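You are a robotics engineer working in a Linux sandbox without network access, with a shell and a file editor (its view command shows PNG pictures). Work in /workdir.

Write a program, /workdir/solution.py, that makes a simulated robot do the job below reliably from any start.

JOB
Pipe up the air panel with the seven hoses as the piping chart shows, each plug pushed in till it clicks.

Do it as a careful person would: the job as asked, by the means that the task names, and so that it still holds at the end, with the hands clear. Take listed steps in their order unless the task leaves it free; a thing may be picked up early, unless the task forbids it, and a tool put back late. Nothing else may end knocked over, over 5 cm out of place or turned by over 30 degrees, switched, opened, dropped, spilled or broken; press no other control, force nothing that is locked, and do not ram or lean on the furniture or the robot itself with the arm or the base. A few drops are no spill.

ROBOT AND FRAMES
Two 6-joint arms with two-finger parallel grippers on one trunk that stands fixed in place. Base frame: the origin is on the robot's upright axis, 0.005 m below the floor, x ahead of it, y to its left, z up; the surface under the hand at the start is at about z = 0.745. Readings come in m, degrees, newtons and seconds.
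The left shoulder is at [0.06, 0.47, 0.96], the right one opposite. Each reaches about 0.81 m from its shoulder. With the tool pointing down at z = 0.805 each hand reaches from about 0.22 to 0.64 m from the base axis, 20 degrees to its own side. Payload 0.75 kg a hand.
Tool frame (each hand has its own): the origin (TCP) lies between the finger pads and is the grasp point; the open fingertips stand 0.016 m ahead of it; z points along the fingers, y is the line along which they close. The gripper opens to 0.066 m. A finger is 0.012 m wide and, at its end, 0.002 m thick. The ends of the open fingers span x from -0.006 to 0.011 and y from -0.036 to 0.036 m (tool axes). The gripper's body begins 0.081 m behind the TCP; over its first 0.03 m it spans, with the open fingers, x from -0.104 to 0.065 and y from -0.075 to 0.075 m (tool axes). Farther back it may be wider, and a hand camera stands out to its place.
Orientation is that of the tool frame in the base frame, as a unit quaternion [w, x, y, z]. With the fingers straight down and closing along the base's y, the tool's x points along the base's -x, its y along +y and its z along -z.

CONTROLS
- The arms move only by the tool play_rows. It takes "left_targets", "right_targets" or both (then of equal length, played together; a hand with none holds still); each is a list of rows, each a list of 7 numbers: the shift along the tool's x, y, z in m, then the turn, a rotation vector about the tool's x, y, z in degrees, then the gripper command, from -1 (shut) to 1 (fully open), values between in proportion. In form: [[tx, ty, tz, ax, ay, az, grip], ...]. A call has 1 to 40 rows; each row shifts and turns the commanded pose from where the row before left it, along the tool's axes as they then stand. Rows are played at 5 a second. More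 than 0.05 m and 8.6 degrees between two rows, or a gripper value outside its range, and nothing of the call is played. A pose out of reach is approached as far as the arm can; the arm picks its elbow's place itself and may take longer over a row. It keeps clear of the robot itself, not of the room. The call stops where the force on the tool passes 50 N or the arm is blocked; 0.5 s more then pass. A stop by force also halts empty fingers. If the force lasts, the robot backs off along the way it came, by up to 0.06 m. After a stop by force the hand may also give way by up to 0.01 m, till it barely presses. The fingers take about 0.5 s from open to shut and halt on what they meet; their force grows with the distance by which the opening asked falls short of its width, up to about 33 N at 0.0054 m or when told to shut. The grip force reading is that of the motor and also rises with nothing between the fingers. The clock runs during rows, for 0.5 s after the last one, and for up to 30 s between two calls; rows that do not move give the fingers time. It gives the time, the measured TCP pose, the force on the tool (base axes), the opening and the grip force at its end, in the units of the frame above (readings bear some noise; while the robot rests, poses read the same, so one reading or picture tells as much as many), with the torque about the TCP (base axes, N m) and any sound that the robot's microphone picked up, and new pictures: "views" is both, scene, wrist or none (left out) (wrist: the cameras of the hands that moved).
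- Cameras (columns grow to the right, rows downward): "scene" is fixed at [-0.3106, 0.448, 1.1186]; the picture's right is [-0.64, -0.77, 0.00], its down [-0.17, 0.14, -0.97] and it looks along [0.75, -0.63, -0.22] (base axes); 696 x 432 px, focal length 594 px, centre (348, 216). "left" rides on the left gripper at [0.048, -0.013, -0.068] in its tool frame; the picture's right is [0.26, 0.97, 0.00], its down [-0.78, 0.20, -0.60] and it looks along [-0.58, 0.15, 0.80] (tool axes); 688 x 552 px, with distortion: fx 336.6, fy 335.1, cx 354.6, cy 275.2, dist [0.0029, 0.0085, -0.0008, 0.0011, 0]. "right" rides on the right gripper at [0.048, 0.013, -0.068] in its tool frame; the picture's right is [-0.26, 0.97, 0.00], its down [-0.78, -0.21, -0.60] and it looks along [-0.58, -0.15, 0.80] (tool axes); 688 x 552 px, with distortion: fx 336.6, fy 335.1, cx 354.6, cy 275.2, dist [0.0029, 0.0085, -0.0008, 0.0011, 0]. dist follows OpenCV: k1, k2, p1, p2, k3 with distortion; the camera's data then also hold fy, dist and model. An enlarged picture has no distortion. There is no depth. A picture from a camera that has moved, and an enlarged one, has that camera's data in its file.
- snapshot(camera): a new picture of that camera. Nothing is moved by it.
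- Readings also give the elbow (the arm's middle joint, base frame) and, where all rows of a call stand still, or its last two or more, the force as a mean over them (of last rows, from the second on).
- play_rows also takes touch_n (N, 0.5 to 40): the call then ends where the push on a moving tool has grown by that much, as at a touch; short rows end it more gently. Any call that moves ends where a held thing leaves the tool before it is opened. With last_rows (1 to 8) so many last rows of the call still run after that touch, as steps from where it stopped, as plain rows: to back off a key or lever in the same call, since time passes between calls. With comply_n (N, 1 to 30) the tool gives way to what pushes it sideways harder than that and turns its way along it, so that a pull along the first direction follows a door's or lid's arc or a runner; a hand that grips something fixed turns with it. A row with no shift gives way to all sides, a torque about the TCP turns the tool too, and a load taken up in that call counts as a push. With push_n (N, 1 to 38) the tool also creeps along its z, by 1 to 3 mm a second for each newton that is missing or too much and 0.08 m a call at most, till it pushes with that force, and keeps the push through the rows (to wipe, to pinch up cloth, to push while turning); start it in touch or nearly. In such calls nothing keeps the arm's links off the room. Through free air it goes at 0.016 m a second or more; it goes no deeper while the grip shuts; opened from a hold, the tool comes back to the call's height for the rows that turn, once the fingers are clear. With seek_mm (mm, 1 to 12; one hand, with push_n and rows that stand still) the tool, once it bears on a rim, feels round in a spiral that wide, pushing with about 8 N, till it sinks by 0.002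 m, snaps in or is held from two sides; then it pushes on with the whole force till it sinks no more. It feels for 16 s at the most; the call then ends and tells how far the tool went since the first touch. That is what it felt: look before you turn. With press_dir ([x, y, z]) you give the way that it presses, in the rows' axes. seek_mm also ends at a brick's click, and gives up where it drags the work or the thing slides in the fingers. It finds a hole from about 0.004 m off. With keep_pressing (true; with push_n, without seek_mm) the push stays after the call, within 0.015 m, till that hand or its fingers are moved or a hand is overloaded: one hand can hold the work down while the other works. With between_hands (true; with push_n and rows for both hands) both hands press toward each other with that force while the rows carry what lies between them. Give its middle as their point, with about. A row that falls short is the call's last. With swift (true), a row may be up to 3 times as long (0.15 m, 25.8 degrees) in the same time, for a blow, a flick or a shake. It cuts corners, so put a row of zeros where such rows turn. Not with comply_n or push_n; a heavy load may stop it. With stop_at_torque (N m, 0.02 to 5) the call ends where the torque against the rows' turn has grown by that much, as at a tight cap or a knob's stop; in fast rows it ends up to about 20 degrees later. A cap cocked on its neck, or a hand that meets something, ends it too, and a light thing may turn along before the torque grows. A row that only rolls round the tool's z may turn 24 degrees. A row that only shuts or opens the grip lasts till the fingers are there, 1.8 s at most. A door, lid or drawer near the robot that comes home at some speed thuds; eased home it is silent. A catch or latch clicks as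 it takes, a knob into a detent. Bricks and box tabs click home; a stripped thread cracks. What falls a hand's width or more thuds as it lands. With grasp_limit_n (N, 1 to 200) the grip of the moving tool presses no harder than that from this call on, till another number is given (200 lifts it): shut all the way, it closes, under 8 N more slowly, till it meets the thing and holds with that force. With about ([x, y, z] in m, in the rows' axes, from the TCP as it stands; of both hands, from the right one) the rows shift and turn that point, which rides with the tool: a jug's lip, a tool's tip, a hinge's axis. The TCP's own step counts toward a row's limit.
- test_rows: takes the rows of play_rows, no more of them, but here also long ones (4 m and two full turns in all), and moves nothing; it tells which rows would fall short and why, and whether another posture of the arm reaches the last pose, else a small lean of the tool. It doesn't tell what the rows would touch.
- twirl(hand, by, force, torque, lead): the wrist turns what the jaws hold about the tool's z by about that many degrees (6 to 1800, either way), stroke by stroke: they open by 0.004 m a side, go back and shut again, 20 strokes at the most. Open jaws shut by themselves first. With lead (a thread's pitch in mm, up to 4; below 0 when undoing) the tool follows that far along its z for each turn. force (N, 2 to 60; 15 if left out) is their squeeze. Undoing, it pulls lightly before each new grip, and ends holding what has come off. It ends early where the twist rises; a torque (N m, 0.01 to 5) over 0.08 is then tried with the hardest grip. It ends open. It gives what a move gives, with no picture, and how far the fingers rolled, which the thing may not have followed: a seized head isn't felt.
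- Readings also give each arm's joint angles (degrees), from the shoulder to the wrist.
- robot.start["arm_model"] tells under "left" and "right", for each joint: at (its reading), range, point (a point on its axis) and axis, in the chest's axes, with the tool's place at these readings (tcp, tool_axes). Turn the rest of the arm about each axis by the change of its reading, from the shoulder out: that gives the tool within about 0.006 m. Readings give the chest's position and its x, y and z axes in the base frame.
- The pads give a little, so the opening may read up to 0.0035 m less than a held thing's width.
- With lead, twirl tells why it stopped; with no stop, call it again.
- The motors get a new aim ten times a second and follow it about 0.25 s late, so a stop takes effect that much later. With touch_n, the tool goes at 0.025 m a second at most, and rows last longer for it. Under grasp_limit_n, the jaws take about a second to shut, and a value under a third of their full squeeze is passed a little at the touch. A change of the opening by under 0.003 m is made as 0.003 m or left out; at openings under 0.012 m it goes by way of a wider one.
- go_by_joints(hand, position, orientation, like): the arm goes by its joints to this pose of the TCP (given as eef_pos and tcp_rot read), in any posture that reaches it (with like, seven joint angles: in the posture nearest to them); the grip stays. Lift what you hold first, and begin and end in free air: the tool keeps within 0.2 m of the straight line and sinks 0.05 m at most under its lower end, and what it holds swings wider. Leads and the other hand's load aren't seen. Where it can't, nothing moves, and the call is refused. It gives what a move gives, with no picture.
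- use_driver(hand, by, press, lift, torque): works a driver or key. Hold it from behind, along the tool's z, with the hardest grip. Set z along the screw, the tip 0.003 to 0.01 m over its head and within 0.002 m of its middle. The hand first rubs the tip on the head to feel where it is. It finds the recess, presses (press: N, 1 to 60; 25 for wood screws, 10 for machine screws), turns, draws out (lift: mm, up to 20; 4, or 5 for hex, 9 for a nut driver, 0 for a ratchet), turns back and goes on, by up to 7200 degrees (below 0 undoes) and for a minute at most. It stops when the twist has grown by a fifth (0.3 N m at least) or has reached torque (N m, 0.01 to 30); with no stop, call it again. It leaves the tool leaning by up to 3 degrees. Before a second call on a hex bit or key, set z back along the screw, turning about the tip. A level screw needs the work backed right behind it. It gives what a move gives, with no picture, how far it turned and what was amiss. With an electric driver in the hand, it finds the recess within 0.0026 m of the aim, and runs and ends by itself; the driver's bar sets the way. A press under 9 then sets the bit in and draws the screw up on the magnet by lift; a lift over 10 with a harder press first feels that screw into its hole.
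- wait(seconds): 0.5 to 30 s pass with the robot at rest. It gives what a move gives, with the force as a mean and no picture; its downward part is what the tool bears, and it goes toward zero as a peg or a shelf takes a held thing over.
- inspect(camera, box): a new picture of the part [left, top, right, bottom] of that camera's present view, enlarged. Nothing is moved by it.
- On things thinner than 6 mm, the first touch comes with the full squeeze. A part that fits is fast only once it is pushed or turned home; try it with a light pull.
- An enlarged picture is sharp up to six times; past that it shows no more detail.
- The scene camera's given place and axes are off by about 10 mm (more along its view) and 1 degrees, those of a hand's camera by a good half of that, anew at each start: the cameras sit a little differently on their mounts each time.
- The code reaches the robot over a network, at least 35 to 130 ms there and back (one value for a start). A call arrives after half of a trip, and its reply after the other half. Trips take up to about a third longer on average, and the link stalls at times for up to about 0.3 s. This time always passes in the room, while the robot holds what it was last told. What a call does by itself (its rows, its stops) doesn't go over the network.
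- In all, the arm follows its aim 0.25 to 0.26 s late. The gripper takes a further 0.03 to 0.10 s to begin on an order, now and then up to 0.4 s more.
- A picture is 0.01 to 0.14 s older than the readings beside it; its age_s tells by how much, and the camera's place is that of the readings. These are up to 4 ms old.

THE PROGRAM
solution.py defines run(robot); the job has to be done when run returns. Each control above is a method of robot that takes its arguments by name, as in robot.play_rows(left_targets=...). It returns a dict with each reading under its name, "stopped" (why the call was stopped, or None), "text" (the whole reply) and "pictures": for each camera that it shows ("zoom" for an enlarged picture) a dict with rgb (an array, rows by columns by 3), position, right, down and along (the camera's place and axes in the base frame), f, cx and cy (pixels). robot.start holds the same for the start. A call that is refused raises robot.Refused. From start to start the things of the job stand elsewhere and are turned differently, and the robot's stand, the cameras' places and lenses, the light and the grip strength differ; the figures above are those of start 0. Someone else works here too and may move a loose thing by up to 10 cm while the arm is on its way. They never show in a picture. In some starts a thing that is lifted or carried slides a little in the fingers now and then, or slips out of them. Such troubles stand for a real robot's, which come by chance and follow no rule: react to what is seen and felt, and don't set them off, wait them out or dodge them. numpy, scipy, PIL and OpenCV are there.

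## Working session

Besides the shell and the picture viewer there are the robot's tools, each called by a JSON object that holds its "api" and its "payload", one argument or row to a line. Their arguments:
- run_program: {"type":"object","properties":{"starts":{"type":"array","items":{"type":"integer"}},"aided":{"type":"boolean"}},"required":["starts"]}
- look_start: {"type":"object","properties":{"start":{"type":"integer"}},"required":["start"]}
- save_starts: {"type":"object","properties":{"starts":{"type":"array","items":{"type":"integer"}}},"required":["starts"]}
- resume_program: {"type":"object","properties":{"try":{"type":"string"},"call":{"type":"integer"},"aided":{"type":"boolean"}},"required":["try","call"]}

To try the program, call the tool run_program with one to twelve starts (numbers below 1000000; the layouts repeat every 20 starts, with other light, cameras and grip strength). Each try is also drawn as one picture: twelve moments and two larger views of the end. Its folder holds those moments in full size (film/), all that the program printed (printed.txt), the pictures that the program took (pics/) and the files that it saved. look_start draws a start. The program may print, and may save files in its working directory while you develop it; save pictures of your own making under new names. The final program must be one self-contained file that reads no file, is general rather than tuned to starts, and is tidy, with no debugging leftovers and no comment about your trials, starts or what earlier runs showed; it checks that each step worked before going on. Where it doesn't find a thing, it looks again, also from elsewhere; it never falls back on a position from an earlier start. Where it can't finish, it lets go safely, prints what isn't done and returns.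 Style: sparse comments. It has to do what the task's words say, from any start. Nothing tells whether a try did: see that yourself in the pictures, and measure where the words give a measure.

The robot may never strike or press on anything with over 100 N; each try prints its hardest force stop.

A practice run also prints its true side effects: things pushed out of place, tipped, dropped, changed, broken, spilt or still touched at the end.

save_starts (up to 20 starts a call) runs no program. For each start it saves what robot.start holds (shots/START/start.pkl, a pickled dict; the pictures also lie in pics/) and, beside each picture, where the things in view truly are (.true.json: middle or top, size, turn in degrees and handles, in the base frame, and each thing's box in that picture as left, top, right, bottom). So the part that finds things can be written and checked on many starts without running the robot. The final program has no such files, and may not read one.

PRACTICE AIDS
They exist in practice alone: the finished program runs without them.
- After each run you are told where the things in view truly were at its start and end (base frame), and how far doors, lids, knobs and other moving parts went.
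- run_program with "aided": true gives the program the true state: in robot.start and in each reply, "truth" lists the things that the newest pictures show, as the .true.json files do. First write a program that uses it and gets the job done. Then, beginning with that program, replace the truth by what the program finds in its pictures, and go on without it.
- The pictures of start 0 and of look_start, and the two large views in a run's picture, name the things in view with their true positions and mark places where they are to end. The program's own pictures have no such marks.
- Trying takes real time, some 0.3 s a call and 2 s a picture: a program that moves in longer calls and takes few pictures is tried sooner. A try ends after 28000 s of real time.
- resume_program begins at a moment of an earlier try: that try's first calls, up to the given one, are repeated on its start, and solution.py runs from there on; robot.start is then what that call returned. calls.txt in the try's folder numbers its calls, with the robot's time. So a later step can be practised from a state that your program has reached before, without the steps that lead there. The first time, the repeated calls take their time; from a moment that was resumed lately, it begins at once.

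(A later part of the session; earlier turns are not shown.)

```bash
cd /workdir/src && cat a_base.py b_arm.py
```

```text
"""Pipe up the air panel: calibrate on its labels, trace the hoses, push each plug home."""
import itertools
from collections import namedtuple

import cv2
import numpy as np
from scipy import ndimage as ndi
from scipy.optimize import least_squares
from scipy.spatial.transform import Rotation

MM = 0.001
UP = np.array([0.0, 0.0, 1.0])
JOINTS = [0, 1, 3, 4, 5, 6]

PORTS = ["REGULATOR OUT", "MANIFOLD IN", "MANIFOLD 1", "MANIFOLD 2", "START 1 IN", "START 1 OUT",
         "START 2 IN", "START 2 OUT", "VALVE P", "VALVE X", "VALVE A", "VALVE B",
         "CYLINDER DOWN", "CYLINDER UP"]
CHART = [("blue", 0, 1), ("blue", 3, 8), ("yellow", 2, 4), ("yellow", 5, 6), ("yellow", 7, 9),
         ("red", 10, 12), ("green", 11, 13)]

# Proportions of the panel and the plugs; their size and place are measured.
# Panel axes: x into the ports, y along the row of labels, z up from the manifold's top.
PORT_Y = np.array([4.4, -52, -89.73, -127.56, -176.87, -214.86, -267.4, -305.56, -365.9,
                   -404.24, -442.51, -480.8, -536.02, -634.72]) * MM
LABEL_Z = np.array([5.7] + [0] * 7 + [1.9] * 4 + [7.8] * 2) * MM
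LABEL_SIZE = np.array([12.35, 28.5]) * MM
CORNERS = np.array([[1, 1], [1, -1], [-1, -1], [-1, 1]]) * 0.5
LABELS = np.c_[0 * PORT_Y, PORT_Y, LABEL_Z][:, None] + np.c_[CORNERS * LABEL_SIZE, np.zeros(4)]
MOUTHS = np.c_[np.full(14, -19.9 * MM), PORT_Y, np.full(14, -13.6 * MM)]
TABLE_Z = -44.2 * MM
SLEEVE_R, SLEEVE_HALF, STEM_END, FERRULE_END = 6.6 * MM, 12.35 * MM, 25 * MM, 20 * MM
BEVEL, BORE_R, HOSE_R = 0.45 * MM, 3.7 * MM, 2 * MM
# One finger in tool axes, from its inner face outward: its end, and a section farther back.
FINGER = np.array([[-1.8, 0, 16], [8, 0, 16], [8, 2, 16], [-1.8, 2, 16],
                   [-13.5, 3.6, -14], [13.9, 3.6, -14], [13.9, 16, -14], [-13.5, 16, -14]]) * MM


def rot(w):
    return Rotation.from_rotvec(w).as_matrix()


def rotvec(R):
    return Rotation.from_matrix(R).as_rotvec()


def unit(v):
    return v / (np.linalg.norm(v, axis=-1, keepdims=True) + 1e-12)


def norm(v):
    return np.linalg.norm(v, axis=-1)


def apply(R, v):
    return np.einsum("...ij,...j->...i", R, v)


def wrap(a):
    return (a + np.pi) % (2 * np.pi) - np.pi


def heading(a):
    return np.stack([np.cos(a), np.sin(a), 0 * np.asarray(a)], -1)


def grid(*axes):
    return [v.ravel() for v in np.meshgrid(*axes, indexing="ij")]


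def sample(image, uv):
    return ndi.map_coordinates(image, [uv[..., 1], uv[..., 0]], order=1, mode="nearest")


def tool_axes(yaw=0.0, pitch=0.0, roll=0.0):
    """Fingers down, leaning by pitch toward the heading yaw and rolled about it (degrees)."""
    angles = np.stack(np.broadcast_arrays(yaw, roll, -np.asarray(pitch)), -1)
    return Rotation.from_euler("ZXY", angles, degrees=True).as_matrix() * [-1, 1, -1]


def fingers(opening, length=1.0):
    one = np.r_[FINGER[:4], FINGER[:4] + length * (FINGER[4:] - FINGER[:4])] + [0, opening / 2, 0]
    return np.array([one, one * [1, -1, 1]])


class Chain:
    """Kinematics of one arm; all methods take batches."""

    def __init__(self, model, chest):
        self.at = np.radians(model["at"])[JOINTS]
        self.range = np.radians(model["range"])[JOINTS]
        self.points = np.array(model["point"])[JOINTS] + chest
        self.axes = unit(np.array(model["axis"])[JOINTS])
        self.skews = np.cross(np.eye(3), self.axes[:, None])
        self.tcp = np.array(model["tcp"]) + chest
        self.tool = rot(rotvec(np.array(model["tool_axes"]).T))
        self.shoulder = self.points[1]

    def frames(self, q):
        turn = (np.asarray(q) - self.at)[..., None, None]
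        steps = np.eye(3) + np.sin(turn) * self.skews + (1 - np.cos(turn)) * (self.skews @ self.skews)
        R, t = np.eye(3), np.zeros(3)
        axes, points = np.zeros((2,) + turn.shape[:-2] + (3,))
        for i in range(6):
            axes[..., i, :], points[..., i, :] = R @ self.axes[i], R @ self.points[i] + t
            R = R @ steps[..., i, :, :]
            t = points[..., i, :] - R @ self.points[i]
        return R @ self.tcp + t, R @ self.tool, axes, points

    def fk(self, q):
        return self.frames(q)[:2]

    def jacobian(self, q):
        p, R, axes, points = self.frames(q)
        return p, R, np.swapaxes(np.concatenate([np.cross(axes, p[..., None, :] - points), axes], -1), -1, -2)

    def ik(self, p, R, q):
        for _ in range(40):
            p1, R1, J = self.jacobian(q)
            e = np.concatenate([p - p1, rotvec(R @ np.swapaxes(R1, -1, -2))], -1)
            if np.abs(e).max() < 1e-6:
                break
            Jt = np.swapaxes(J, -1, -2)
            d = np.linalg.solve(Jt @ J + 2e-5 * np.eye(6), Jt @ e[..., None])[..., 0]
            q = q + d * 0.4 / np.maximum(0.4, np.abs(d).max(-1, keepdims=True))
        return q, np.abs(e).max(-1) < 1e-4

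    def solve(self, p, R):
        """Elbow-up posture for a pose, and how far it is from trouble (radians; < 0: unusable)."""
        p, R = np.asarray(p, float), np.asarray(R)
        out = p - 0.2 * R[..., 2] - self.shoulder
        bearing = np.arctan2(out[..., 1], out[..., 0])
        roll = wrap(np.arctan2(-R[..., 1, 0], -R[..., 0, 0]) - bearing)
        sign = np.sign(self.axes[0, 2])
        seed = np.stack(np.broadcast_arrays(sign * bearing, 0.3, 1.4, 0.0, 1.2, roll * self.roll_sign()), -1)
        q, ok = self.ik(p, R, seed)
        q = wrap(q)
        room = np.minimum(q - self.range[:, 0], self.range[:, 1] - q).min(-1)
        room = np.minimum.reduce([room, q[..., 2] - 0.45, q[..., 4] - 0.15, 1.5 - np.abs(q[..., 3])])
        return q, np.where(ok, room, -1.0)

    def roll_sign(self):
        return -np.sign(self.axes[5] @ self.tool[:, 2])

    def weight_torque(self, q):
        p, R, axes, points = self.frames(q)
        upper = 0.35 * points[..., 1, :] + 0.65 * points[..., 2, :]
        fore = 0.4 * points[..., 2, :] + 0.6 * points[..., 4, :]
        torque = 0
        for weight, last, centre in ((7.8, 1, upper), (7.2, 2, fore), (7.8, 5, p + R @ [-0.008, 0, -0.11])):
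            moment = np.cross(centre[..., None, :] - points, -weight * UP)
            torque = torque + (axes * moment).sum(-1) * (np.arange(6) <= last)
        return torque


class View:
    """A picture of a hand's camera; place and axes are set from the arm's calibration."""

    def __init__(self, picture, arm):
        self.rgb, self.arm, self.q, self.opening = picture["rgb"], arm, arm.q.copy(), arm.opening
        self.focal = np.array([picture["f"], picture.get("fy", picture["f"])], float)
        self.centre = np.array([picture["cx"], picture["cy"]], float)
        self.dist = np.array(picture.get("dist", np.zeros(5)), float)
        self.size = np.array(self.rgb.shape[1::-1])
        self.ids, self.corners, self.quads = np.zeros(0, int), np.zeros((0, 4, 2)), None
        self.place()

    def place(self):
        self.eye, self.R = self.arm.camera(self.q)

    def pixels(self, local):
        n = local[..., :2] / np.maximum(local[..., 2:], 1e-3)
        k1, k2, p1, p2, k3 = self.dist
        x, y = n[..., 0], n[..., 1]
        r2 = np.minimum(x * x + y * y, 3.0)
        gain = 1 + r2 * (k1 + r2 * (k2 + r2 * k3))
        bent = np.stack([x * gain + 2 * p1 * x * y + p2 * (r2 + 2 * x * x),
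                         y * gain + 2 * p2 * x * y + p1 * (r2 + 2 * y * y)], -1)
        return bent * self.focal + self.centre

    def project(self, points):
        return self.pixels((points - self.eye) @ self.R)

    def normalised(self, uv):
        K = np.array([[self.focal[0], 0, self.centre[0]], [0, self.focal[1], self.centre[1]], [0, 0, 1]])
        uv = np.asarray(uv, float)
        return cv2.undistortPoints(uv.reshape(-1, 1, 2), K, self.dist).reshape(uv.shape)

    def on_level(self, n, z):
        rays = np.concatenate([n, np.ones(n.shape[:-1] + (1,))], -1) @ self.R.T
        return self.eye + rays * ((z - self.eye[2]) / np.minimum(rays[..., 2:], -1e-3))

    def inside(self, uv, margin=3):
        return ((uv > margin) & (uv < self.size - 1 - margin)).all(-1)

    def hidden(self, uv):
        t, M = self.arm.mount()
        hulls = [cv2.convexHull(np.float32(f)) for f in self.pixels((fingers(self.opening, 1.5) - t) @ M)]
        return np.array([max(cv2.pointPolygonTest(h, (float(u), float(v)), True) for h in hulls)
                         for u, v in uv]) > -0.005 * self.focal[0]


class Arm:
    """One arm. Poses are true ones; q and cmd are in the motors' own readings."""

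    # Joint offsets, give under weight, shift and turn of the camera, blur of label edges.
    SPREAD = np.r_[[0.035] * 6, [0.004] * 3, [0.01] * 3, [0.007] * 3, [0.012] * 3, 0.3]
    STIFFNESS = np.array([70.0, 265, 230, 54, 112, 30])

    def __init__(self, robot, name):
        start = robot.start
        self.robot, self.name, self.side = robot, name, 1 if name == "left" else -1
        self.chain = Chain(start["arm_model"][name], np.array(start["chest position"]))
        picture = start["pictures"][name]
        self.mount_t = self.chain.tool.T @ (picture["position"] - self.chain.tcp)
        self.mount_R = self.chain.tool.T @ self.camera_axes(picture)
        self.par = np.zeros(len(self.SPREAD))
        self.play = np.radians([0.36, 0.8, 0.5, 0.25, 0.15, 0.25])
        self.grip, self.parked, self.clicked = 1.0, False, False
        self.other = self.blind = self.lead = None
        self.read(start)
        self.cmd = self.q.copy()

    @staticmethod
    def camera_axes(picture):
        return rot(rotvec(np.array([picture["right"], picture["down"], picture["along"]]).T))

    def read(self, reply):
        self.reply = reply
        self.clicked |= any(line.startswith("heard") and ("snap" in line or "click" in line)
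                            for line in reply.get("text", "").splitlines())
        self.opening = reply[self.name + "_gripper_width"]
        q = np.radians(reply[self.name + "_joint angles"])[JOINTS]
        picture = reply["pictures"].get(self.name)
        if picture is None:
            w, *xyz = reply[self.name + "_tcp_rot"]
            p, R = np.array(reply[self.name + "_eef_pos"]), Rotation.from_quat([*xyz, w]).as_matrix()
            weights = np.array([1 / 0.05e-3] * 3 + [1 / 0.6e-3] * 3)
        else:
            R = self.camera_axes(picture) @ self.mount_R.T
            p = picture["position"] - R @ self.mount_t
            weights = np.array([1 / 0.04e-3] * 3 + [1 / 0.1e-3] * 3)
        p0, R0, J = self.chain.jacobian(q)
        A, e = J * weights[:, None], np.r_[p - p0, rotvec(R @ R0.T)] * weights
        self.q = q + np.linalg.solve(A.T @ A + np.eye(6) / 0.5e-3 ** 2, A.T @ e)

    def true_joints(self, q, par=None):
        par = self.par if par is None else par
        return q + par[:6] + par[6:12] * self.chain.weight_torque(q)

    def reading_for(self, true):
        q = true - self.par[:6]
        return q - self.par[6:12] * self.chain.weight_torque(q)

    def mount(self, par=None):
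        par = self.par if par is None else par
        return self.mount_t + par[12:15], rot(par[15:18]) @ self.mount_R

    def pose(self):
        return self.chain.fk(self.true_joints(self.q))

    def camera(self, q, par=None):
        p, R = self.chain.fk(self.true_joints(q, par))
        t, M = self.mount(par)
        return p + R @ t, R @ M

    def rows(self, commands):
        p, R = self.chain.fk(np.vstack([self.cmd, commands]))
        back = np.swapaxes(R[:-1], -1, -2)
        return np.c_[apply(back, np.diff(p, axis=0)), np.degrees(rotvec(back @ R[1:])), np.full(len(back), self.grip)]

    def send(self, commands, learn=0.0, **options):
        """Play motor commands; True unless stopped. Rows are relative to a command that can't be
        read, so after free moves its estimate is drawn toward what the joints' lag implies."""
        commands = np.atleast_2d(commands)
        before = np.vstack([self.cmd, commands])
        for first in range(0, len(commands), 40):
            part = commands[first:first + 40]
            self.read(self.robot.play_rows(**{self.name + "_targets": self.rows(part).tolist()}, **options))
            self.cmd, self.parked = part[-1], False
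            if self.reply["stopped"]:
                self.cmd = self.q.copy()
                return False
        if learn:
            lag, last = self.cmd - self.q, before[-1] - before[max(0, len(before) - 5)]
            expected = np.where(np.abs(last) > 0.002, np.sign(last) * self.play, np.clip(lag, -self.play, self.play))
            gain = 1.0 if np.abs(expected - lag).max() > 0.03 else learn * np.array([1, 1, 1, 0.7, 0.7, 0.7])
            self.cmd = self.cmd + gain * (expected - lag)
        return True

    def sweep(self, command, pace=1.0, start=None):
        start = self.cmd if start is None else start
        p, R = self.chain.fk(np.linspace(start, command, 21))
        need = 20 * max(norm(np.diff(p, axis=0)).max() / 0.045,
                        norm(rotvec(np.swapaxes(R[:-1], -1, -2) @ R[1:])).max() / 0.14) / pace
        steps = np.r_[0.5, np.ones(max(0, int(np.ceil(need - 1.3)))), 0.6, 0.2] if need > 0.3 else np.ones(1)
        return start + (np.cumsum(steps) / steps.sum())[:, None] * (command - start)

    def goal(self, p, R):
        true, room = self.chain.solve(p, R)
        return self.reading_for(true) if room > -0.1 else None

    def move(self, p, R, pace=1.0, straight=False, **options):
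        goal = self.goal(p, R)
        if goal is None:
            return False
        commands = self.sweep(goal + self.play * np.clip((goal - self.q) / 0.002, -1, 1), pace)
        if straight:
            part = (norm(commands - self.cmd) / max(1e-9, norm(commands[-1] - self.cmd)))[:, None]
            seeds = self.q + part * (goal - self.q)
            ends = self.chain.fk(np.array([self.q, goal]))[0]
            path, ok = self.chain.ik(ends[0] + part * (ends[1] - ends[0]), self.chain.fk(seeds)[1], seeds)
            if ok.all():
                commands = commands + path - seeds
        return self.send(commands, learn=0.6, **options)

    def approach(self, p, R, way, run_up=7 * MM, within=0.6 * MM, **options):
        """Come to a pose along a direction so that every joint ends on a known side of its friction."""
        goal, back = self.goal(p, R), self.goal(p - way * run_up, R)
        if goal is None or back is None:
            return False
        sense = np.sign(goal - back + 1e-9)
        back = goal - sense * np.maximum(np.abs(goal - back), np.radians([0.25, 0.2, 0.25, 0.5, 0.5, 0.5]))
        self.lead = sense * self.play
        for n in range(7):
            first = self.sweep(back + self.play * np.sign(back - self.q), 0.5)
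            last = self.lead + back + np.array([0, 0.35, 0.7, 0.9, 1])[:, None] * (goal - back)
            if not self.send(np.vstack([first, last]), learn=0.65, **options):
                return False
            miss = self.pose()[0] - p
            if max(norm(miss - way * (miss @ way)), abs(miss @ way) / 2) < within + n * 0.3 * MM:
                return True
        return False

    def advance(self, shift, count=3, **options):
        """Go on from an approach by a shift, the joints keeping their lag."""
        p, R = self.chain.fk(self.q)
        path = self.chain.ik(p + np.linspace(0, 1, count + 1)[1:, None] * shift, R, np.tile(self.q, (count, 1)))[0]
        return self.send(path + self.cmd - self.q, **options)

    def bend(self, force, point):
        """How far the soft joints give under a force at a point."""
        p, _, J = self.chain.jacobian(self.true_joints(self.q))
        return J.T @ np.r_[force, np.cross(point - p, force)] / self.STIFFNESS

    def set_opening(self, width):
        self.grip = float(np.clip(width / 0.033 - 1, -1, 1))

    def view(self):
        return View(self.reply["pictures"][self.name], self)

    def zoom(self, view, point, factor):
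        half = view.size / factor / 2
        centre = np.clip(view.project(point), half, view.size - half)
        box = [int(v) for v in (*(centre - half), *(centre + half))]
        return View(self.robot.inspect(camera=self.name, box=box)["pictures"]["zoom"], self)

    def facing(self, point, distance, R):
        """TCP place from which the camera sees the point between the fingers."""
        t = self.mount()[0]
        return point - R @ (t - unit(t) * distance)

    def park(self):
        if not self.parked:
            self.parked = self.move([0.33, 0.52 * self.side, 1.0], tool_axes())
```

```bash
cd /workdir/src && cat c_panel.py d_plug.py e_cal.py
```

```text
def edge_offsets(field, uv, normals, reach, step=0.5):
    """Where the field falls most steeply along each normal: offsets (pixels) and slopes."""
    s = np.arange(-reach, reach + 0.01, step)
    at = uv[:, None] + s[:, None] * normals[:, None]
    slope = -np.gradient(sample(field, at), step, axis=1)
    peak = slope.max(1)
    w = np.maximum(slope - 0.5 * peak[:, None], 0) * (np.abs(s - s[slope.argmax(1)][:, None]) < 3) + 1e-9
    return (w * s).sum(1) / w.sum(1), peak


def refine_quad(field, quad):
    for _ in range(2):
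        lines = []
        for a, b in zip(quad, np.roll(quad, -1, 0)):
            length, along = norm(b - a), unit(b - a)
            out = np.array([along[1], -along[0]])
            out *= np.sign(out @ (a - quad.mean(0)))
            trim = min(2.5, length / 4)
            t = np.linspace(trim, length - trim, max(4, int(length / 1.5)))
            e, _ = edge_offsets(field, a + t[:, None] * along, np.tile(out, (len(t), 1)), 3, 0.25)
            miss = 0 * t
            for _ in range(4):
                line = np.polyfit(t, e, 1, w=1 / np.hypot(1, miss / 0.25))
                miss = e - np.polyval(line, t)
            if np.median(np.abs(miss)) > 0.3:
                return None
            lines.append(np.cross([*(a + line[1] * out), 1], [*(b + np.polyval(line, length) * out), 1]))
        corners = np.cross(np.roll(lines, 1, 0), lines)
        if np.abs(corners[:, :2] - quad * corners[:, 2:]).max() > 6 * np.abs(corners[:, 2]).min():
            return None
        quad = corners[:, :2] / corners[:, 2:]
    return quad


def find_labels(view):
    """Corners of the yellow, lettered rectangles, in normalised picture coordinates."""
    f = cv2.GaussianBlur(view.rgb.astype(np.float32), (0, 0), 0.7)
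    yellow = np.minimum(f[..., 0], f[..., 1]) - f[..., 2]
    mask = ((yellow > 35) & (yellow > 0.28 * f.max(2))).astype(np.uint8)
    found = []
    for contour in cv2.findContours(mask, cv2.RETR_EXTERNAL, cv2.CHAIN_APPROX_NONE)[0]:
        hull = cv2.convexHull(contour)
        area = cv2.contourArea(hull)
        if area < 130 or len(hull) < 4 or cv2.contourArea(contour) < 0.55 * area:
            continue
        quad = cv2.approxPolyN(hull, 4, ensure_convex=True).reshape(-1, 2).astype(np.float32)
        if len(quad) != 4 or cv2.contourArea(quad) > 1.15 * area or not view.inside(quad).all():
            continue
        inner = cv2.fillConvexPoly(0 * mask, np.int32(np.round(0.2 * quad.mean(0) + 0.8 * quad)), 1)
        dark, light = np.percentile(f[..., 1][inner > 0], [4, 70])
        quad = refine_quad(yellow, quad.astype(float)) if dark < 0.75 * light else None
        if quad is not None:
            found.append(view.normalised(quad))
    return found


def order_corners(corners, model):
    return corners[norm((model - model.mean(0))[:, None] - (corners - corners.mean(0))).argmin(1)]


def find_fingertips(arm, views):
    """The fingertips' corners in tool axes and where the camera sees them; also the fingers' mask."""
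    view = views[0]
    light = np.percentile([v.rgb.max(2) for v in views], 65, axis=0).astype(np.float32)
    level = np.median(light[:120])
    shade = -np.minimum(cv2.GaussianBlur(light, (0, 0), 0.8), 0.85 * level)
    dark = ndi.label(ndi.binary_opening(np.percentile([v.rgb.max(2) for v in views], 80, axis=0) < 0.55 * level))[0]
    dark = (dark > 0) & (np.bincount(dark.ravel())[dark] > 0.02 * dark.size)
    arm.blind = ndi.binary_dilation(dark, iterations=5)
    to_edge = ndi.distance_transform_edt(dark) + ndi.distance_transform_edt(~dark)
    t, M = arm.mount()
    shape = fingers(view.opening, 0.6)

    def corners(d):
        return (shape - t - d[:3]) @ rot(d[3:]) @ M

    edges = []
    for k, uv in enumerate(view.pixels(corners(np.zeros(6)))):
        hull = cv2.convexHull(np.float32(uv), returnPoints=False).ravel()
        edges += [(k, a, b) for a, b in zip(hull, np.roll(hull, 1)) if min(a, b) < 4 and norm(uv[a] - uv[b]) > 15]
    k, a, b = np.repeat(edges, 10, axis=0).T
    part = np.tile(np.linspace(0.15, 0.85, 10), len(edges))[:, None]

    def outline(d):
        uv = view.pixels(corners(d))
        normals = unit(uv[k, b] - uv[k, a])[:, ::-1] * [1, -1]
        normals *= np.sign((normals * (uv[k, a] - uv.mean(1)[k])).sum(1))[:, None]
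        return uv[k, a] + part * (uv[k, b] - uv[k, a]), normals

    shifts = np.transpose(grid(*[np.arange(-22, 23, 2) * MM] * 3))
    samples = (shape[k, a] + part * (shape[k, b] - shape[k, a]))[::2]
    gaps = [sample(to_edge, view.pixels((point - t - shifts) @ M)) for point in samples]
    d = np.r_[shifts[np.sum(np.square(gaps), axis=0).argmin()], np.zeros(3)]
    for reach in (12, 5, 3):
        uv, normals = outline(d)
        seen = uv + edge_offsets(shade, uv, normals, reach)[0][:, None] * normals
        fit = least_squares(lambda x: np.r_[((outline(x)[0] - seen) * normals).sum(1), x[:3] / 0.01, x[3:] / 0.005],
                            d, x_scale=MM, loss="cauchy", f_scale=reach / 4)
        d = fit.x
    local = corners(d)[:, :2].reshape(-1, 3)
    note('  tips', arm.name, d[:3] * 1000, np.percentile(np.abs(fit.fun), [50, 85, 100]))  # dbg
    return (shape[:, :2].reshape(-1, 3), local[:, :2] / local[:, 2:]) if np.percentile(np.abs(fit.fun), 85) < 2.5 else None


class Panel:
    """Place, turn and size of the panel, fitted together with the errors of both arms."""

    def __init__(self, arms):
        self.arms, self.views, self.tips = arms, [], {}
        self.par = np.array([0.55, 0.25, 0.785, 0.0, 1.0])

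    def world(self, points, par=None):
        par = self.par if par is None else par
        return (points * par[4]) @ rot(UP * par[3]).T + par[:3]

    def local(self, points):
        n = points.shape[-1]
        return (points - self.par[:n]) @ rot(UP * self.yaw)[:n, :n]

    @property
    def scale(self):
        return self.par[4]

    @property
    def yaw(self):
        return self.par[3]

    @property
    def inward(self):
        return heading(self.yaw)

    @property
    def table(self):
        return self.par[2] + TABLE_Z * self.scale

    def mouth(self, port):
        return self.world(MOUTHS[port])

    def guess(self, views):
        """Name the labels by the pattern of their gaps, before anything is calibrated."""
        rows = []
        for view in views:
            view.quads = find_labels(view)
            flat = [(quad, view.on_level(quad, self.par[2])[:, :2]) for quad in view.quads]
            flat = [(quad, order_corners(quad, quad), xy) for quad, xy in flat
                    if np.all(np.abs(np.ptp(xy, axis=0) / LABEL_SIZE - 1.05) < [0.45, 0.25])]
            if len(flat) >= 4:
                rows.append((view, [f[0] for f in flat], np.array([f[2] for f in flat])))
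        middles, gains = np.arange(-0.4, 0.4, 0.002), np.arange(0.85, 1.2, 0.01)
        model = middles[:, None, None] + gains[:, None] * (PORT_Y - PORT_Y.mean())
        scores = [np.maximum(0, 1 - (np.abs(model[..., None] - xy[..., 1].mean(1)).min(2) / 0.006) ** 2).sum(-1)
                  for _, _, xy in rows]
        if not rows:
            return False
        best = sum(ndi.maximum_filter(s, (21, 13)) for s in scores)
        i, j = np.unravel_index(ndi.gaussian_filter(best, 3).argmax(), best.shape)
        near = (np.abs(middles - middles[i]) < 0.027)[:, None] & (np.abs(gains - gains[j]) < 0.1)
        front = []
        for (view, quads, xy), score in zip(rows, scores):
            gaps = np.abs(model[np.unravel_index((score * near).argmax(), score.shape)][:, None] - xy[..., 1].mean(1))
            x = xy[..., 0].mean(1)
            keep = np.flatnonzero((gaps.min(0) < 0.007) & (np.abs(x - np.median(x)) < 0.04))
            if len(keep) >= 4:
                view.ids = gaps.argmin(0)[keep]
                view.corners = np.array([quads[k][norm((CORNERS * LABEL_SIZE)[:, None] - (xy[k] - xy[k].mean(0))).argmin(1)]
                                         for k in keep])
                front.append(np.median(x[keep]))
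                self.views.append(view)
        if len({i for view in self.views for i in view.ids}) < 9:
            self.views = []
            return False
        self.par[:2] = np.median(front), middles[i] - PORT_Y.mean() * gains[j]
        self.par[4] = gains[j]
        self.fit()
        return True

    def match(self, view, slack):
        """Name the labels of a view from the calibration; slack in metres."""
        if view.quads is None:
            view.quads = find_labels(view)
        local = (self.world(LABELS) - view.eye) @ view.R
        depth = np.maximum(local[..., 2:], 1e-3)
        model, ids, corners = local[..., :2] / depth, [], []
        for quad in view.quads:
            i = norm(model.mean(1) - quad.mean(0)).argmin()
            quad = order_corners(quad, model[i])
            miss = (quad - model[i]) * depth[i]
            shift = miss.mean(0)
            if norm(shift) < slack and np.abs(miss - shift).max() < 0.4 * MM + 0.1 * slack + depth[i, 0, 0] / view.focal[0]:
                ids.append(i)
                corners.append(quad)
        view.ids, view.corners = np.array(ids, int), np.array(corners).reshape(-1, 4, 2)
        return len(ids)

    @staticmethod
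    def label_misses(points, corners, eye, R, blur):
        local = (points - eye[..., None, :]) @ R
        n = local[..., :2] / local[..., 2:]
        return n - (unit(np.roll(n, 1, 1) - n) + unit(np.roll(n, -1, 1) - n)) * blur - corners

    def fit(self):
        data = []
        for arm in self.arms:
            views = [v for v in self.views if v.arm is arm and len(v.ids)]
            if views:
                owner = np.concatenate([[k] * len(v.ids) for k, v in enumerate(views)])
                data.append((arm, np.array([v.q for v in views]), owner, np.concatenate([v.ids for v in views]),
                             np.concatenate([v.corners for v in views]), np.array([v.focal[0] for v in views])[owner]))

        def misses(x):
            labels, out = self.world(LABELS, x[:5]), [(x[:5] - self.par) / [0.1, 0.1, 0.05, 0.1, 0.1]]
            for (arm, q, owner, ids, corners, focal), par in zip(data, x[5:].reshape(len(data), -1)):
                eye, R = arm.camera(q, par)
                e = 336 * self.label_misses(labels[ids], corners, eye[owner], R[owner], (par[18] / focal)[:, None, None])
                shared = np.stack([np.bincount(owner, v) / np.bincount(owner) for v in e.mean(1).T], -1)
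                out += [2.5 * (e - shared[owner, None]).ravel(), 1.5 * shared.ravel(), par / Arm.SPREAD]
                if self.tips.get(arm):
                    points, seen = self.tips[arm]
                    t, M = arm.mount(par)
                    local = (points - t) @ M
                    out.append(2 * 336 * (local[:, :2] / local[:, 2:] - seen).ravel())
            return np.concatenate(out)

        x = np.concatenate([self.par] + [d[0].par for d in data])
        x = least_squares(misses, x, x_scale=np.r_[[0.01] * 5, np.tile(Arm.SPREAD, len(data))],
                          loss="soft_l1", f_scale=2.0, max_nfev=15).x
        self.par = x[:5]
        for d, par in zip(data, x[5:].reshape(len(data), -1)):
            d[0].par = par
        for view in self.views:
            view.place()
        return np.median(np.abs(misses(x)))

    def settle(self, view):
        """Correct the view's own place by the labels that it shows."""
        if not self.match(view, 4 * MM):
            return False
        points, blur = self.world(LABELS)[view.ids], view.arm.par[18] / view.focal[0]

        def misses(d):
            e = self.label_misses(points, view.corners, view.eye + d[:3], view.R @ rot(d[3:]), blur)
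            return np.r_[e.ravel() * view.focal[0] / 0.25, d[:3] / (0.5 * MM), d[3:] / 0.002]

        d = least_squares(misses, np.zeros(6), x_scale=MM, loss="soft_l1", f_scale=2.0).x
        view.eye, view.R = view.eye + d[:3], view.R @ rot(d[3:])
        return True


TINTS = {"blue": (-1, 0, 1), "yellow": (0.5, 0.5, -1), "red": (1, -0.7, -0.3), "green": (-0.8, 1, -0.2)}
# Hue and its leeway (degrees), and the chroma that counts in full.
HUES = {"blue": (218, 38, 0.38), "yellow": (49, 30, 0.5), "red": (-2, 30, 0.42), "green": (135, 42, 0.22)}


def colour_scores(rgb, grey):
    r, g, b = np.moveaxis(cv2.GaussianBlur(rgb.astype(np.float32), (0, 0), 0.6) / np.float32(grey), -1, 0)
    chroma = r - (g + b) / 2 + 0.866j * (g - b)
    size, hue = np.abs(chroma), np.angle(chroma)
    return np.array([np.clip((size - 0.04) / full, 0, 1)
                     * np.clip(2.2 * (1 - np.abs(wrap(hue - np.radians(middle))) / np.radians(leeway)), 0, 1)
                     for middle, leeway, full in HUES.values()], np.float32)


def sleeve_outline(centre, axis, eye, scale):
    """Points of the sleeve's silhouette and the tangents there."""
    r, half = (SLEEVE_R - BEVEL) * scale, (SLEEVE_HALF - BEVEL) * scale
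    ahead = (eye - centre) @ axis
    toward = eye - centre - ahead * axis
    graze = np.arccos(min(0.99, r / norm(toward)))
    u = unit(toward)
    w = np.cross(axis, u)
    along = np.linspace(-0.88, 0.88, 12) * half
    arcs = [np.pi + np.r_[-1.3:-0.7:5j, 0.7:1.3:5j] if ahead * end > half + 0.3 * norm(toward)
            else np.linspace(-0.7, 0.7, 10) * graze + np.pi * (ahead * end > half) for end in (-1, 1)]
    angle = np.r_[[graze] * 12, [-graze] * 12, arcs[0], arcs[1]][:, None]
    t = np.r_[along, along, [-half] * 10, [half] * 10][:, None]
    tangents = np.where(np.arange(44)[:, None] < 24, axis, np.cos(angle) * w - np.sin(angle) * u)
    points = centre + t * axis + r * (np.cos(angle) * u + np.sin(angle) * w)
    out = unit(np.cross(tangents, points - eye))
    return points + BEVEL * scale * out * np.sign((out * (points - centre)).sum(1))[:, None], tangents


def fit_sleeve(view, colour, centre, frame, spread, scale, search):
    """Fit a plug's sleeve to its edges. frame: columns along, across and over the plug;
    spread: how far it may lie off along these, and be turned about the last two."""
    field = cv2.GaussianBlur(view.rgb.astype(np.float32) @ np.float32(TINTS[colour]), (0, 0), 1.0)

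    def placed(d):
        return centre + frame @ d[:3], rot(frame[:, 1:] @ d[3:]) @ frame[:, 0]

    d, reach = np.zeros(5), search * view.focal[0] / norm(centre - view.eye)
    while True:
        c, a = placed(d)
        points, tangents = sleeve_outline(c, a, view.eye, scale)
        uv = view.project(points)
        normals = unit(view.project(points + 1e-4 * tangents) - uv)[:, ::-1] * [1, -1]
        normals *= np.sign(((uv - view.project(c)) * normals).sum(1))[:, None]
        offsets, slope = edge_offsets(field, uv, normals, reach)
        free = view.inside(uv) & ~view.hidden(uv)
        good = free & (slope > max(1.5, 0.2 * np.percentile(slope, 80)))
        seen = uv + offsets[:, None] * normals

        def misses(x):
            return ((view.project(sleeve_outline(*placed(x), view.eye, scale)[0]) - seen) * normals).sum(1)

        soft = max(0.5, reach / 6)
        d = least_squares(lambda x: np.r_[misses(x)[good], 0.5 * x / spread], d, x_scale=spread,
                          loss="cauchy", f_scale=soft, max_nfev=12).x
        if reach <= 3:
            view.dbg = (view.project(sleeve_outline(*placed(d), view.eye, scale)[0]), seen[good])  # dbg
            return (*placed(d), (good & (np.abs(misses(d)) < 1.0)).sum() / max(16, free.sum()))
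        reach = max(3, reach / 2)


def fit_bore(view, mouth, inward, scale):
    """Where the port's mouth is seen, from the inner edge of its blue ring; None if unsure."""
    field = -cv2.GaussianBlur(view.rgb.astype(np.float32) @ np.float32(TINTS["blue"]), (0, 0), 1.2)
    angle = np.linspace(0, 2 * np.pi, 48, endpoint=False)[:, None]
    spokes = np.cos(angle) * np.cross(UP, inward) + np.sin(angle) * UP
    rim = view.project(mouth + spokes * BORE_R * scale)
    normals = unit(np.roll(rim, 1, 0) - np.roll(rim, -1, 0))[:, ::-1] * [1, -1]
    normals *= np.sign(((rim - rim.mean(0)) * normals).sum(1))[:, None]
    per_mm = MM * view.focal[0] / ((mouth - view.eye) @ view.R[:, 2])
    grid = np.arange(-3.5, 3.6, 0.25) * per_mm
    shifts = np.stack(np.meshgrid(grid, grid), -1).reshape(-1, 1, 2)
    inner, outer = (sample(field, rim + shifts + side * normals) for side in (-0.4 * per_mm, 0.4 * per_mm))
    shift = shifts[np.clip(inner - outer, -25, 25).sum(1).argmax(), 0]
    for reach in (5, 3):
        uv = rim + shift
        offsets, slope = edge_offsets(field, uv, normals, reach)
        good = (slope > max(1.5, 0.3 * np.percentile(slope, 80))) & ~view.hidden(uv) & view.inside(uv)
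        if good.sum() < 18:
            return None
        A = np.c_[normals, np.ones(48)][good]
        fit = least_squares(lambda d: np.r_[A @ d - offsets[good], d[2]], np.zeros(3), loss="cauchy", f_scale=0.7)
        shift = shift + fit.x[:2]
    view.dbg = (rim + shift, (uv + offsets[:, None] * normals)[good])  # dbg
    if (np.abs(fit.fun) < 1.2).sum() < 18:
        return None
    ray = unit(view.R @ np.r_[view.normalised(view.project(mouth) + shift), 1])
    return view.eye + ray * ((mouth - view.eye) @ ray)


STATIONS = [0.63, 0.49, 0.35, 0.21, 0.07, -0.07, -0.21, -0.35, -0.49, -0.63]
LOOKOUTS = [0.385, 0.42, 0.35]


def overlook(arms, stations, x):
    """Pictures of the table from over these values of y."""
    views = {}
    for arm in sorted(arms, key=lambda a: a.parked):
        R = tool_axes(0, -22, -9 * arm.side)
        own = sorted((y for y in stations if y * arm.side > 0), key=abs)
        if own and abs(arm.pose()[0][1]) > abs(np.mean(own)):
            own.reverse()
        for y in own:
            if abs(y) < 0.3:
                arm.other.park()
            arm.grip = 1.0
            if arm.move(arm.facing(np.array([x, y, 0.74]), 0.31, R), R, views="wrist"):
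                views[y] = arm.view()
    return views


def calibrate(arms, panel):
    """Find the panel, then look at its labels from many sides to learn the arms' errors."""
    for x in LOOKOUTS:
        survey = overlook(arms, STATIONS[1:-1], x)
        if panel.guess(survey.values()):
            break
    else:
        return None
    panel.views += [view for view in survey.values() if view not in panel.views]
    slants = [(35, 0, 0, 0.2), (-35, 5, 10, 0.14), (0, -20, -10, 0.13), (50, 0, -15, 0.17), (-40, 5, -20, 0.2),
              (0, 15, -10, 0.25)]
    for arm in sorted(arms, key=lambda a: a.parked):
        arm.other.park()
        own = [i for i in range(14) if panel.mouth(i)[1] * arm.side > -0.05][::arm.side]
        plan = [(own[k * len(own) // 6], *slant) for k, slant in enumerate(slants)]
        plan += [(i, 0, 15, -np.clip(30 - 90 * panel.mouth(i)[1] * arm.side, 0, 30), 0.135) for i in own[::-1]]
        for k, (i, yaw, pitch, roll, distance) in enumerate(plan):
            R = tool_axes(yaw * arm.side, pitch, roll * arm.side)
            target = panel.world(LABELS[i].mean(0)) - 0.02 * panel.inward
            if arm.move(arm.facing(target, distance, R), R, views="wrist"):
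                panel.views.append(arm.view())
                panel.match(panel.views[-1], 14 * MM)
            if k in (1, 4):
                panel.fit()
        panel.tips[arm] = find_fingertips(arm, [v for v in panel.views if v.arm is arm])
    for slack in (8 * MM, 4 * MM):
        panel.fit()
        for view in panel.views:
            panel.match(view, slack)
    return survey if panel.fit() < 1.0 else None
```

```bash
cd /workdir/src && cat f_table.py
```

```text
COLOURS = list(HUES)
LENGTHS = {"blue": 0.392, "yellow": 0.285, "red": 0.325, "green": 0.333}
PARTNER = {a: b for _, *pair in CHART for a, b in (pair, pair[::-1])}
STEP, NO_WAY = 3 * MM, 45.0


def patch(along, across):
    return np.stack(np.meshgrid(along, across), -1).reshape(-1, 2) * MM


def laid_out(offsets, centre, angle):
    """Offsets (along, across) placed at centres with headings; they become the last axis but one."""
    way = heading(np.asarray(angle))[..., None, :2]
    return np.asarray(centre)[..., None, :2] + offsets[:, :1] * way + offsets[:, 1:] * way[..., ::-1] * [-1, 1]


def matchings(items):
    if not items:
        yield []
    for k in range(1, len(items)):
        for rest in matchings(items[1:k] + items[k + 1:]):
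            yield [(items[0], items[k])] + rest


def resample(line, count):
    run = np.r_[0, np.cumsum(norm(np.diff(line, axis=0)))]
    return np.stack([np.interp(np.linspace(0, run[-1], count), run, v) for v in line.T], -1)


def bearing(v):
    return np.arctan2(v[..., 1], v[..., 0])


class End:
    """A plug, loose on the table or in a port; score tells how well it was seen."""

    def __init__(self, colour, centre, angle, port=None, score=1.0):
        self.colour, self.centre, self.angle, self.port, self.score = colour, centre, angle, port, score

    def along(self, distance):
        return self.centre + distance * heading(self.angle)


class Hose:
    """Two ends and the course between them; sure tells how clearly they belong together."""

    POINTS = 41

    def __init__(self, ends, path, sure):
        self.ends, self.colour, self.sure = ends, ends[0].colour, sure
        tips = [end.along(0 if end.port is None else 0.015)[:2] for end in ends]
        self.course = resample(np.vstack([tips[0], path, tips[1]]), 6 * self.POINTS - 5)
        self.line, self.length = self.course[::6], LENGTHS[self.colour] + 2 * FERRULE_END
        self.free = [k for k in (0, -1) if ends[k].port is None]
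        self.ports, self.covers = None, {}

    def turning(self, yaw):
        """How far the hose will turn from end to end once both plugs point this way."""
        a, b = (end.angle for end in self.ends)
        angles = np.r_[a + np.pi, bearing(np.diff(self.course, axis=0)), b]
        return wrap(np.diff(angles)).sum() + wrap(a - yaw) - wrap(b - yaw)


class Table:
    """A map of the hoses' colours in front of the panel, one millimetre a cell."""

    SHAPE = (520, 1240)

    def __init__(self, panel):
        self.panel, self.layers, self.ends, self.hoses, self.filled = panel, {}, [], [], {}
        self.corner = np.array([0.11, panel.par[1] - 0.95, panel.table + 5 * MM])
        self.points = self.corner + np.moveaxis(np.indices(self.SHAPE + (1,))[..., 0], 0, -1) * MM
        local = panel.local(self.points)
        self.area = (local[..., 0] < -14 * MM) & (local[..., 1] < 0.25) & (local[..., 1] > -0.93)

    def sample(self, field, points, outside=0.0):
        cells = np.moveaxis((points[..., :2] - self.corner[:2]) / MM, -1, 0)
        return ndi.map_coordinates(field, cells, order=1, cval=outside)

    def paint(self, field, end, half_length, half_width, value):
        box = laid_out(CORNERS * 2 * [half_length, half_width], end.centre, end.angle)
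        cv2.fillConvexPoly(field, np.int32(16 * (box - self.corner[:2])[:, ::-1] / MM), value, shift=4)

    def cells(self, line):
        return [np.int32(np.round((line - self.corner[:2])[:, ::-1] / MM))]

    def outline(self, line):
        """Distance from a hose's course; below zero inside its loop."""
        blank = np.ones(self.SHAPE, np.uint8)
        distance = cv2.distanceTransform(cv2.polylines(blank, self.cells(line), False, 0), cv2.DIST_L2, 5) * MM
        return np.where(cv2.fillPoly(blank, self.cells(line), 0), distance, -distance)

    def take(self, views):
        for station, view in views.items():
            self.panel.settle(view)
            first, last = np.clip((view.eye[1] - self.corner[1]) / MM + np.array([-260, 260]), 0, self.SHAPE[1] - 2)
            part = np.s_[:, int(first):int(last) + 2]
            uv = view.project(self.points[part]).astype(np.float32)
            seen = self.area[part] & (cv2.remap(np.uint8(~view.arm.blind), uv, None, cv2.INTER_NEAREST) > 0)
            if seen.sum() > 5000:
                rgb = cv2.remap(view.rgb, uv, None, cv2.INTER_LINEAR)
                grey = np.median(rgb[seen], axis=0)
                scores = [cv2.morphologyEx(score, cv2.MORPH_TOPHAT, np.ones((35, 35))) for score in colour_scores(rgb, grey)]
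                slant = np.where(seen, np.abs(self.points[part][..., 1] - view.eye[1]), 1.0)
                self.layers[station] = view, grey, part, slant, scores
        least = np.ones(self.SHAPE)
        for _, _, part, slant, _ in self.layers.values():
            least[part] = np.minimum(least[part], slant)
        self.seen, self.scores = least < 1, np.zeros((4,) + self.SHAPE, np.float32)
        for _, _, part, slant, scores in self.layers.values():
            for total, score in zip(self.scores, scores):
                total[part] = np.maximum(total[part], score * (slant < np.minimum(least[part] + 0.016, 1)))

    def nearest_view(self, point):
        return min(self.layers.values(), key=lambda layer: abs(layer[0].eye[1] - point[1]))[:2]

    def seat(self, port):
        return self.panel.mouth(port) - 11 * MM * self.panel.inward

    def mapped(self, point):
        """Where a point above the table shows on the map."""
        eye = self.nearest_view(point)[0].eye
        return eye + (point - eye) * (eye[2] - self.corner[2]) / (eye[2] - point[2])

    def in_port(self, port):
        return End(self.filled[port], self.mapped(self.seat(port)), self.panel.yaw, port)

    def loop(self, colour, ports):
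        """The course that a hose takes between two ports."""
        a, b = (self.seat(p) - FERRULE_END * self.panel.inward for p in ports)
        t = np.linspace(0, 1, 41)[:, None]
        loops = (a + (b - a) * t * t * (3 - 2 * t)
                 - np.arange(0.05, 0.3, 0.005)[:, None, None] * 3 * t * (1 - t) * self.panel.inward)
        best = np.abs(norm(np.diff(loops, axis=1)).sum(1) - LENGTHS[colour]).argmin()
        return np.vstack([self.panel.mouth(ports[0]), loops[best], self.panel.mouth(ports[1])])[:, :2]

    def shows_plug(self, port):
        view, grey = self.nearest_view(self.seat(port))
        spots = view.project(self.seat(port) + np.arange(-8, 1, 2)[:, None] * MM * self.panel.inward)
        score = colour_scores(view.rgb, grey)[COLOURS.index(self.filled[port])]
        return sample(score, spots).mean() > 0.2

    def stands_out(self, port):
        """Whether the plug's bright ferrule begins farther from the port than that of a seated one."""
        view, out = self.nearest_view(self.seat(port))[0], np.arange(17, 34, 0.2) * MM * self.panel.scale
        pale = sample(np.float32(view.rgb.min(2)), view.project(self.panel.mouth(port) - out[:, None] * self.panel.inward))
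        return out[ndi.gaussian_filter1d(pale, 5, order=1).argmax()] > 2 * SLEEVE_HALF * self.panel.scale

    def lying(self, colour, place, angle, score):
        return End(colour, np.r_[place, self.panel.table + SLEEVE_R * self.panel.scale], wrap(angle), score=score)

    def find_plugs(self, colour, count):
        s, k = self.panel.scale, COLOURS.index(colour)
        own, others = self.scores[k].copy(), np.delete(self.scores, k, 0).max(0)
        for port in self.filled:
            if self.filled[port] == colour:
                self.paint(own, self.in_port(port), 18 * MM, 12 * MM, 0)
        inside = patch(np.linspace(-10.5, 10.5, 8), np.linspace(-5, 5, 5)) * s
        sides = patch(np.linspace(-10, 10, 6), [-9.5, 9.5]) * s
        beyond = patch([-18, -15.5, 15.5, 18], np.linspace(-5, 5, 5)) * s
        tail = patch(np.linspace(21.5, 29, 6), [0]) * s
        angles, plugs = np.radians(np.arange(0, 180, 5)), []
        cells = np.argwhere(ndi.uniform_filter(own, 11) > 0.5)
        centres = self.corner[:2] + cells[cells.sum(1) % 2 == 0] * MM

        def fits(places):
            mean = [self.sample(field, laid_out(offsets, places[:, None], angles)).mean(-1)
                    for field, offsets in ((own, inside), (others, inside), (own, sides), (own, beyond))]
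            return mean[0] + 0.6 * np.minimum(mean[1], 0.3) - 0.45 * mean[2] - 0.8 * mean[3]

        score = fits(centres)
        while len(plugs) < count and score.size and score.max() > 0.6:
            i, j = np.unravel_index(score.argmax(), score.shape)
            fan = angles[j] + np.array([[0], [np.pi]]) + np.radians([-10, -5, 0, 5, 10])
            hose = self.sample(own, laid_out(tail, centres[i], fan)).mean(-1).max(-1)
            plugs.append(self.lying(colour, centres[i], angles[j] + np.pi * (hose[0] > hose[1]), score[i, j]))
            if abs(hose[0] - hose[1]) < 0.55:
                self.doubtful.append(plugs[-1])
            plugs[-1].tag = '%.2f %.1f' % (score.max(), abs(hose[0] - hose[1]))  # dbg
            self.paint(own, plugs[-1], 12 * MM, 6 * MM, 0)
            near = norm(centres - centres[i]) < 0.035
            score[near] = fits(centres[near])
        return plugs

    def hose_cost(self, colour):
        k = COLOURS.index(colour)
        own, cover = self.scores[k].copy(), np.delete(self.scores, k, 0).max(0)
        for end in self.ends:
            if end.colour == colour:
                self.paint(own, end, 13 * MM, 8 * MM, 0)
            self.paint(cover, end, 22 * MM, 4 * MM, 0.7)
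        own /= np.maximum(0.5, cv2.dilate(own, np.ones((5, 5))))
        return 1 - np.maximum.reduce([own, 0.7 * cv2.dilate(cover, np.ones((3, 3))), np.float32(0.65) * ~self.seen])

    def trace(self, start, ends, cost):
        """Follow the hose from a plug by a beam search: the cheapest way to each other plug, and to none."""
        back, length = -(FERRULE_END + 2 * MM) * self.panel.scale, LENGTHS[start.colour]
        tails, angles = np.array([e.along(back)[:2] for e in ends]), np.array([e.angle for e in ends])
        raised = np.array([e.port is not None for e in ends]) * 1.0
        lengths, leeway = np.array([[length], [0.035]]) + [[0.012], [0.025]] * (raised + (start.port is not None))
        turns = np.array([-0.3, -0.18, -0.1, -0.04, 0, 0.04, 0.1, 0.18, 0.3])
        place = laid_out(patch([0], [-4, -2, 0, 2, 4]), start.along(back), start.angle)
        angle, total = np.full(5, start.angle + np.pi), np.array([1.0, 0.3, 0, 0.3, 1.0])
        history, best = [], {}
        for n in range(1, int(1.2 * length / STEP)):
            angle = (angle[:, None] + turns).ravel()
            parent = np.arange(len(angle)) // len(turns)
            place = place[parent] + STEP * heading(angle)[:, :2]
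            total = (total[:, None] + 5 * turns ** 2).ravel() + self.sample(cost, place, 0.35)
            order = total.argsort()
            key = np.int64(np.c_[place / (1.5 * MM), angle / 0.12] + 4096) @ [1, 1 << 14, 1 << 28]
            order = order[np.sort(np.unique(key[order], return_index=True)[1])]
            region = np.int64(place[order] / 0.012 + 512) @ [1, 1024]
            grouped, rank = region.argsort(kind="stable"), np.empty(len(order), int)
            rank[grouped] = np.arange(len(order)) - np.searchsorted(region[grouped], region[grouped])
            order = order[(rank < 30) & (total[order] < total.min() + 16)][:900]
            place, angle, total = place[order], angle[order], total[order]
            history.append((place, parent[order]))
            closing = (total[:, None] + (norm(place[:, None] - tails) / ((4 + 3 * raised) * MM)) ** 2
                       + (wrap(angle[:, None] - angles) / 0.4) ** 2 + ((n * STEP / lengths - 1) / leeway) ** 2)
            for end, column in zip(ends, closing.T):
                if end is not start and column.min() < best.get(end, (NO_WAY,))[0]:
                    best[end] = column.min(), n, column.argmin()
            if n * STEP < 0.95 * length:
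                best[None] = total[0], n, 0
        found = {}
        for end, (value, n, i) in best.items():
            path = []
            for place, parent in history[n - 1::-1]:
                path.append(place[i])
                i = parent[i]
            found[end] = value, np.array(path[::-1])
        return found

    def orient(self, plug, ends, cost):
        """Turn a plug round if its hose is better followed from its other end."""
        prices = {}
        for plug.angle in (plug.angle, wrap(plug.angle + np.pi)):
            prices[plug.angle] = (min(value + 5 * (end is None) for end, (value, _) in self.trace(plug, ends, cost).items())
                                  - 1.5 * np.cos(plug.angle - self.panel.yaw))
        plug.angle = min(prices, key=prices.get)

    def join(self, a, b, ways, sure):
        """The hose between two ends; where the second isn't seen, it is taken to be where the hose runs out."""
        if b is None:
            path = ways[a][None][1]
            way = unit(path[-1] - path[-6])
            return Hose([a, self.lying(a.colour, path[-1] + 0.035 * way, bearing(way), 0.0)], path, sure)
        halves = [ways[end][None][1][:int(0.45 * LENGTHS[a.colour] / STEP)] for end in (a, b)]
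        found = [(NO_WAY, np.vstack([halves[0], halves[1][::-1]]))]
        found += [(ways[x][y][0], ways[x][y][1][::step]) for x, y, step in ((a, b, 1), (b, a, -1)) if y in ways[x]]
        return Hose([a, b], min(found, key=lambda way: way[0])[1], sure)

    def pair(self, colour, count, cost, before):
        """Find which ends belong together, from the hoses' courses and from what was known before."""
        ends = [e for e in self.ends if e.colour == colour]
        for plug in self.doubtful:
            if plug in ends:
                self.orient(plug, ends, cost)
        ways = {end: self.trace(end, ends, cost) for end in ends}

        def link(a, b):
            return min(ways[a].get(b, (NO_WAY,))[0], ways[b].get(a, (NO_WAY,))[0])

        ends = [a for a in ends if a.score > 0.76 or any(link(a, b) < 25 for b in ends)]
        price = np.full((count, count), 0.6 * NO_WAY)
        for (i, a), (j, b) in itertools.combinations(enumerate(ends), 2):
            price[i, j] = link(a, b) if a.port is None or b.port is None else 1000
            for old in before:
                for x, y in (old.ends, old.ends[::-1]):
                    shifts = norm(np.array([x.centre - a.centre, y.centre - b.centre])[:, :2])
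                    price[i, j] -= (old.colour == colour) * min(old.sure, 15) / np.prod(1 + (shifts / 0.04) ** 2)
        ranked = sorted((sum(price[p] for p in pairs), pairs) for pairs in matchings(list(range(count))))
        for i, j in ranked[0][1]:
            sure = min([value for value, pairs in ranked if (i, j) not in pairs] + [np.inf]) - ranked[0][0]
            if i < len(ends):
                self.hoses.append(self.join(ends[i], ends[j] if j < len(ends) else None, ways, sure))
                ends[i].tag = getattr(ends[i], 'tag', '') + ' p%.0f s%.0f' % (price[i, j], min(sure, 99))  # dbg

    def find_covers(self, hose):
        """Note the hoses that lie on this one, and at which of its points."""
        own = self.sample(self.scores[COLOURS.index(hose.colour)], hose.course)
        for other in self.hoses:
            meeting = norm(hose.course[:, None] - other.course).min(1) < 3 * MM
            if other.colour == hose.colour:
                under = meeting & (len(hose.free) == 2 > len(other.free))
            else:
                under = meeting & (self.sample(self.scores[COLOURS.index(other.colour)], hose.course) > own + 0.35)
            if under.any():
                hose.covers[other] = np.flatnonzero(under) // 6

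    def identify(self):
        """Find all hoses anew; True if every plug is accounted for."""
        before, self.hoses, self.ends, self.doubtful, counts = self.hoses, [], [], [], {}
        for colour in COLOURS:
            ports = [port for c, *pair in CHART if c == colour for port in pair]
            empty = sum(port not in self.filled for port in ports)
            held = [self.in_port(port) for port in ports if port in self.filled and PARTNER[port] not in self.filled]
            self.ends += self.find_plugs(colour, empty) + held
            counts[colour] = empty + len(held)
        costs = {colour: self.hose_cost(colour) for colour in COLOURS}
        for colour in COLOURS:
            if any(end.colour == colour for end in self.ends):
                self.pair(colour, counts[colour], costs[colour], before)
        found = sum(end.score > 0 for hose in self.hoses for end in hose.ends)
        for colour, *ports in CHART:
            if all(port in self.filled for port in ports):
                ends = [self.in_port(port) for port in ports]
                self.hoses.append(self.join(*ends, {end: self.trace(end, ends, costs[colour]) for end in ends}, 0.0))
        self.clutter, self.raised = np.maximum(self.scores.max(0), ~self.area), np.zeros(self.SHAPE, np.float32)
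        for hose in self.hoses:
            self.find_covers(hose)
            for k, half in ((0, hose.line[:21]), (-1, hose.line[20:])):
                if k in hose.free:
                    self.paint(self.clutter, hose.ends[k], 24 * MM, 2.5 * MM, 1)
                else:
                    cv2.polylines(self.raised, self.cells(half), False, 1, 6)
        return found == sum(counts.values())

    def crowding(self, centre, angle, inner, outer):
        """How much lies or hangs where the fingers come down, so many millimetres to either side."""
        strip = np.arange(inner, outer + 0.1, 1.5)
        offsets = patch(np.arange(-10, 5, 2), np.r_[strip, -strip])
        above = np.array([self.mapped(centre + h * MM * UP) for h in (8, 20, 32, 44)])
        hanging = self.sample(self.raised, laid_out(offsets, above, angle)).max(1) * [1, 1, 0.7, 0.35]
        return max(np.sort(self.sample(self.clutter, laid_out(offsets, centre, angle), 1.0))[-3:].mean(), hanging.max())

    def room(self, hose):
        """Distance from all but this hose."""
        field = self.clutter.copy()
        cv2.polylines(field, self.cells(hose.course), False, 0, 10)
        for k in hose.free:
            self.paint(field, hose.ends[k], 27 * MM, 10 * MM, 0)
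        for other in self.hoses:
            if other is not hose:
                cv2.polylines(field, self.cells(other.course), False, 1, 4)
        return cv2.distanceTransform(np.uint8((field < 0.4) & self.area), cv2.DIST_L2, 5) * MM
```

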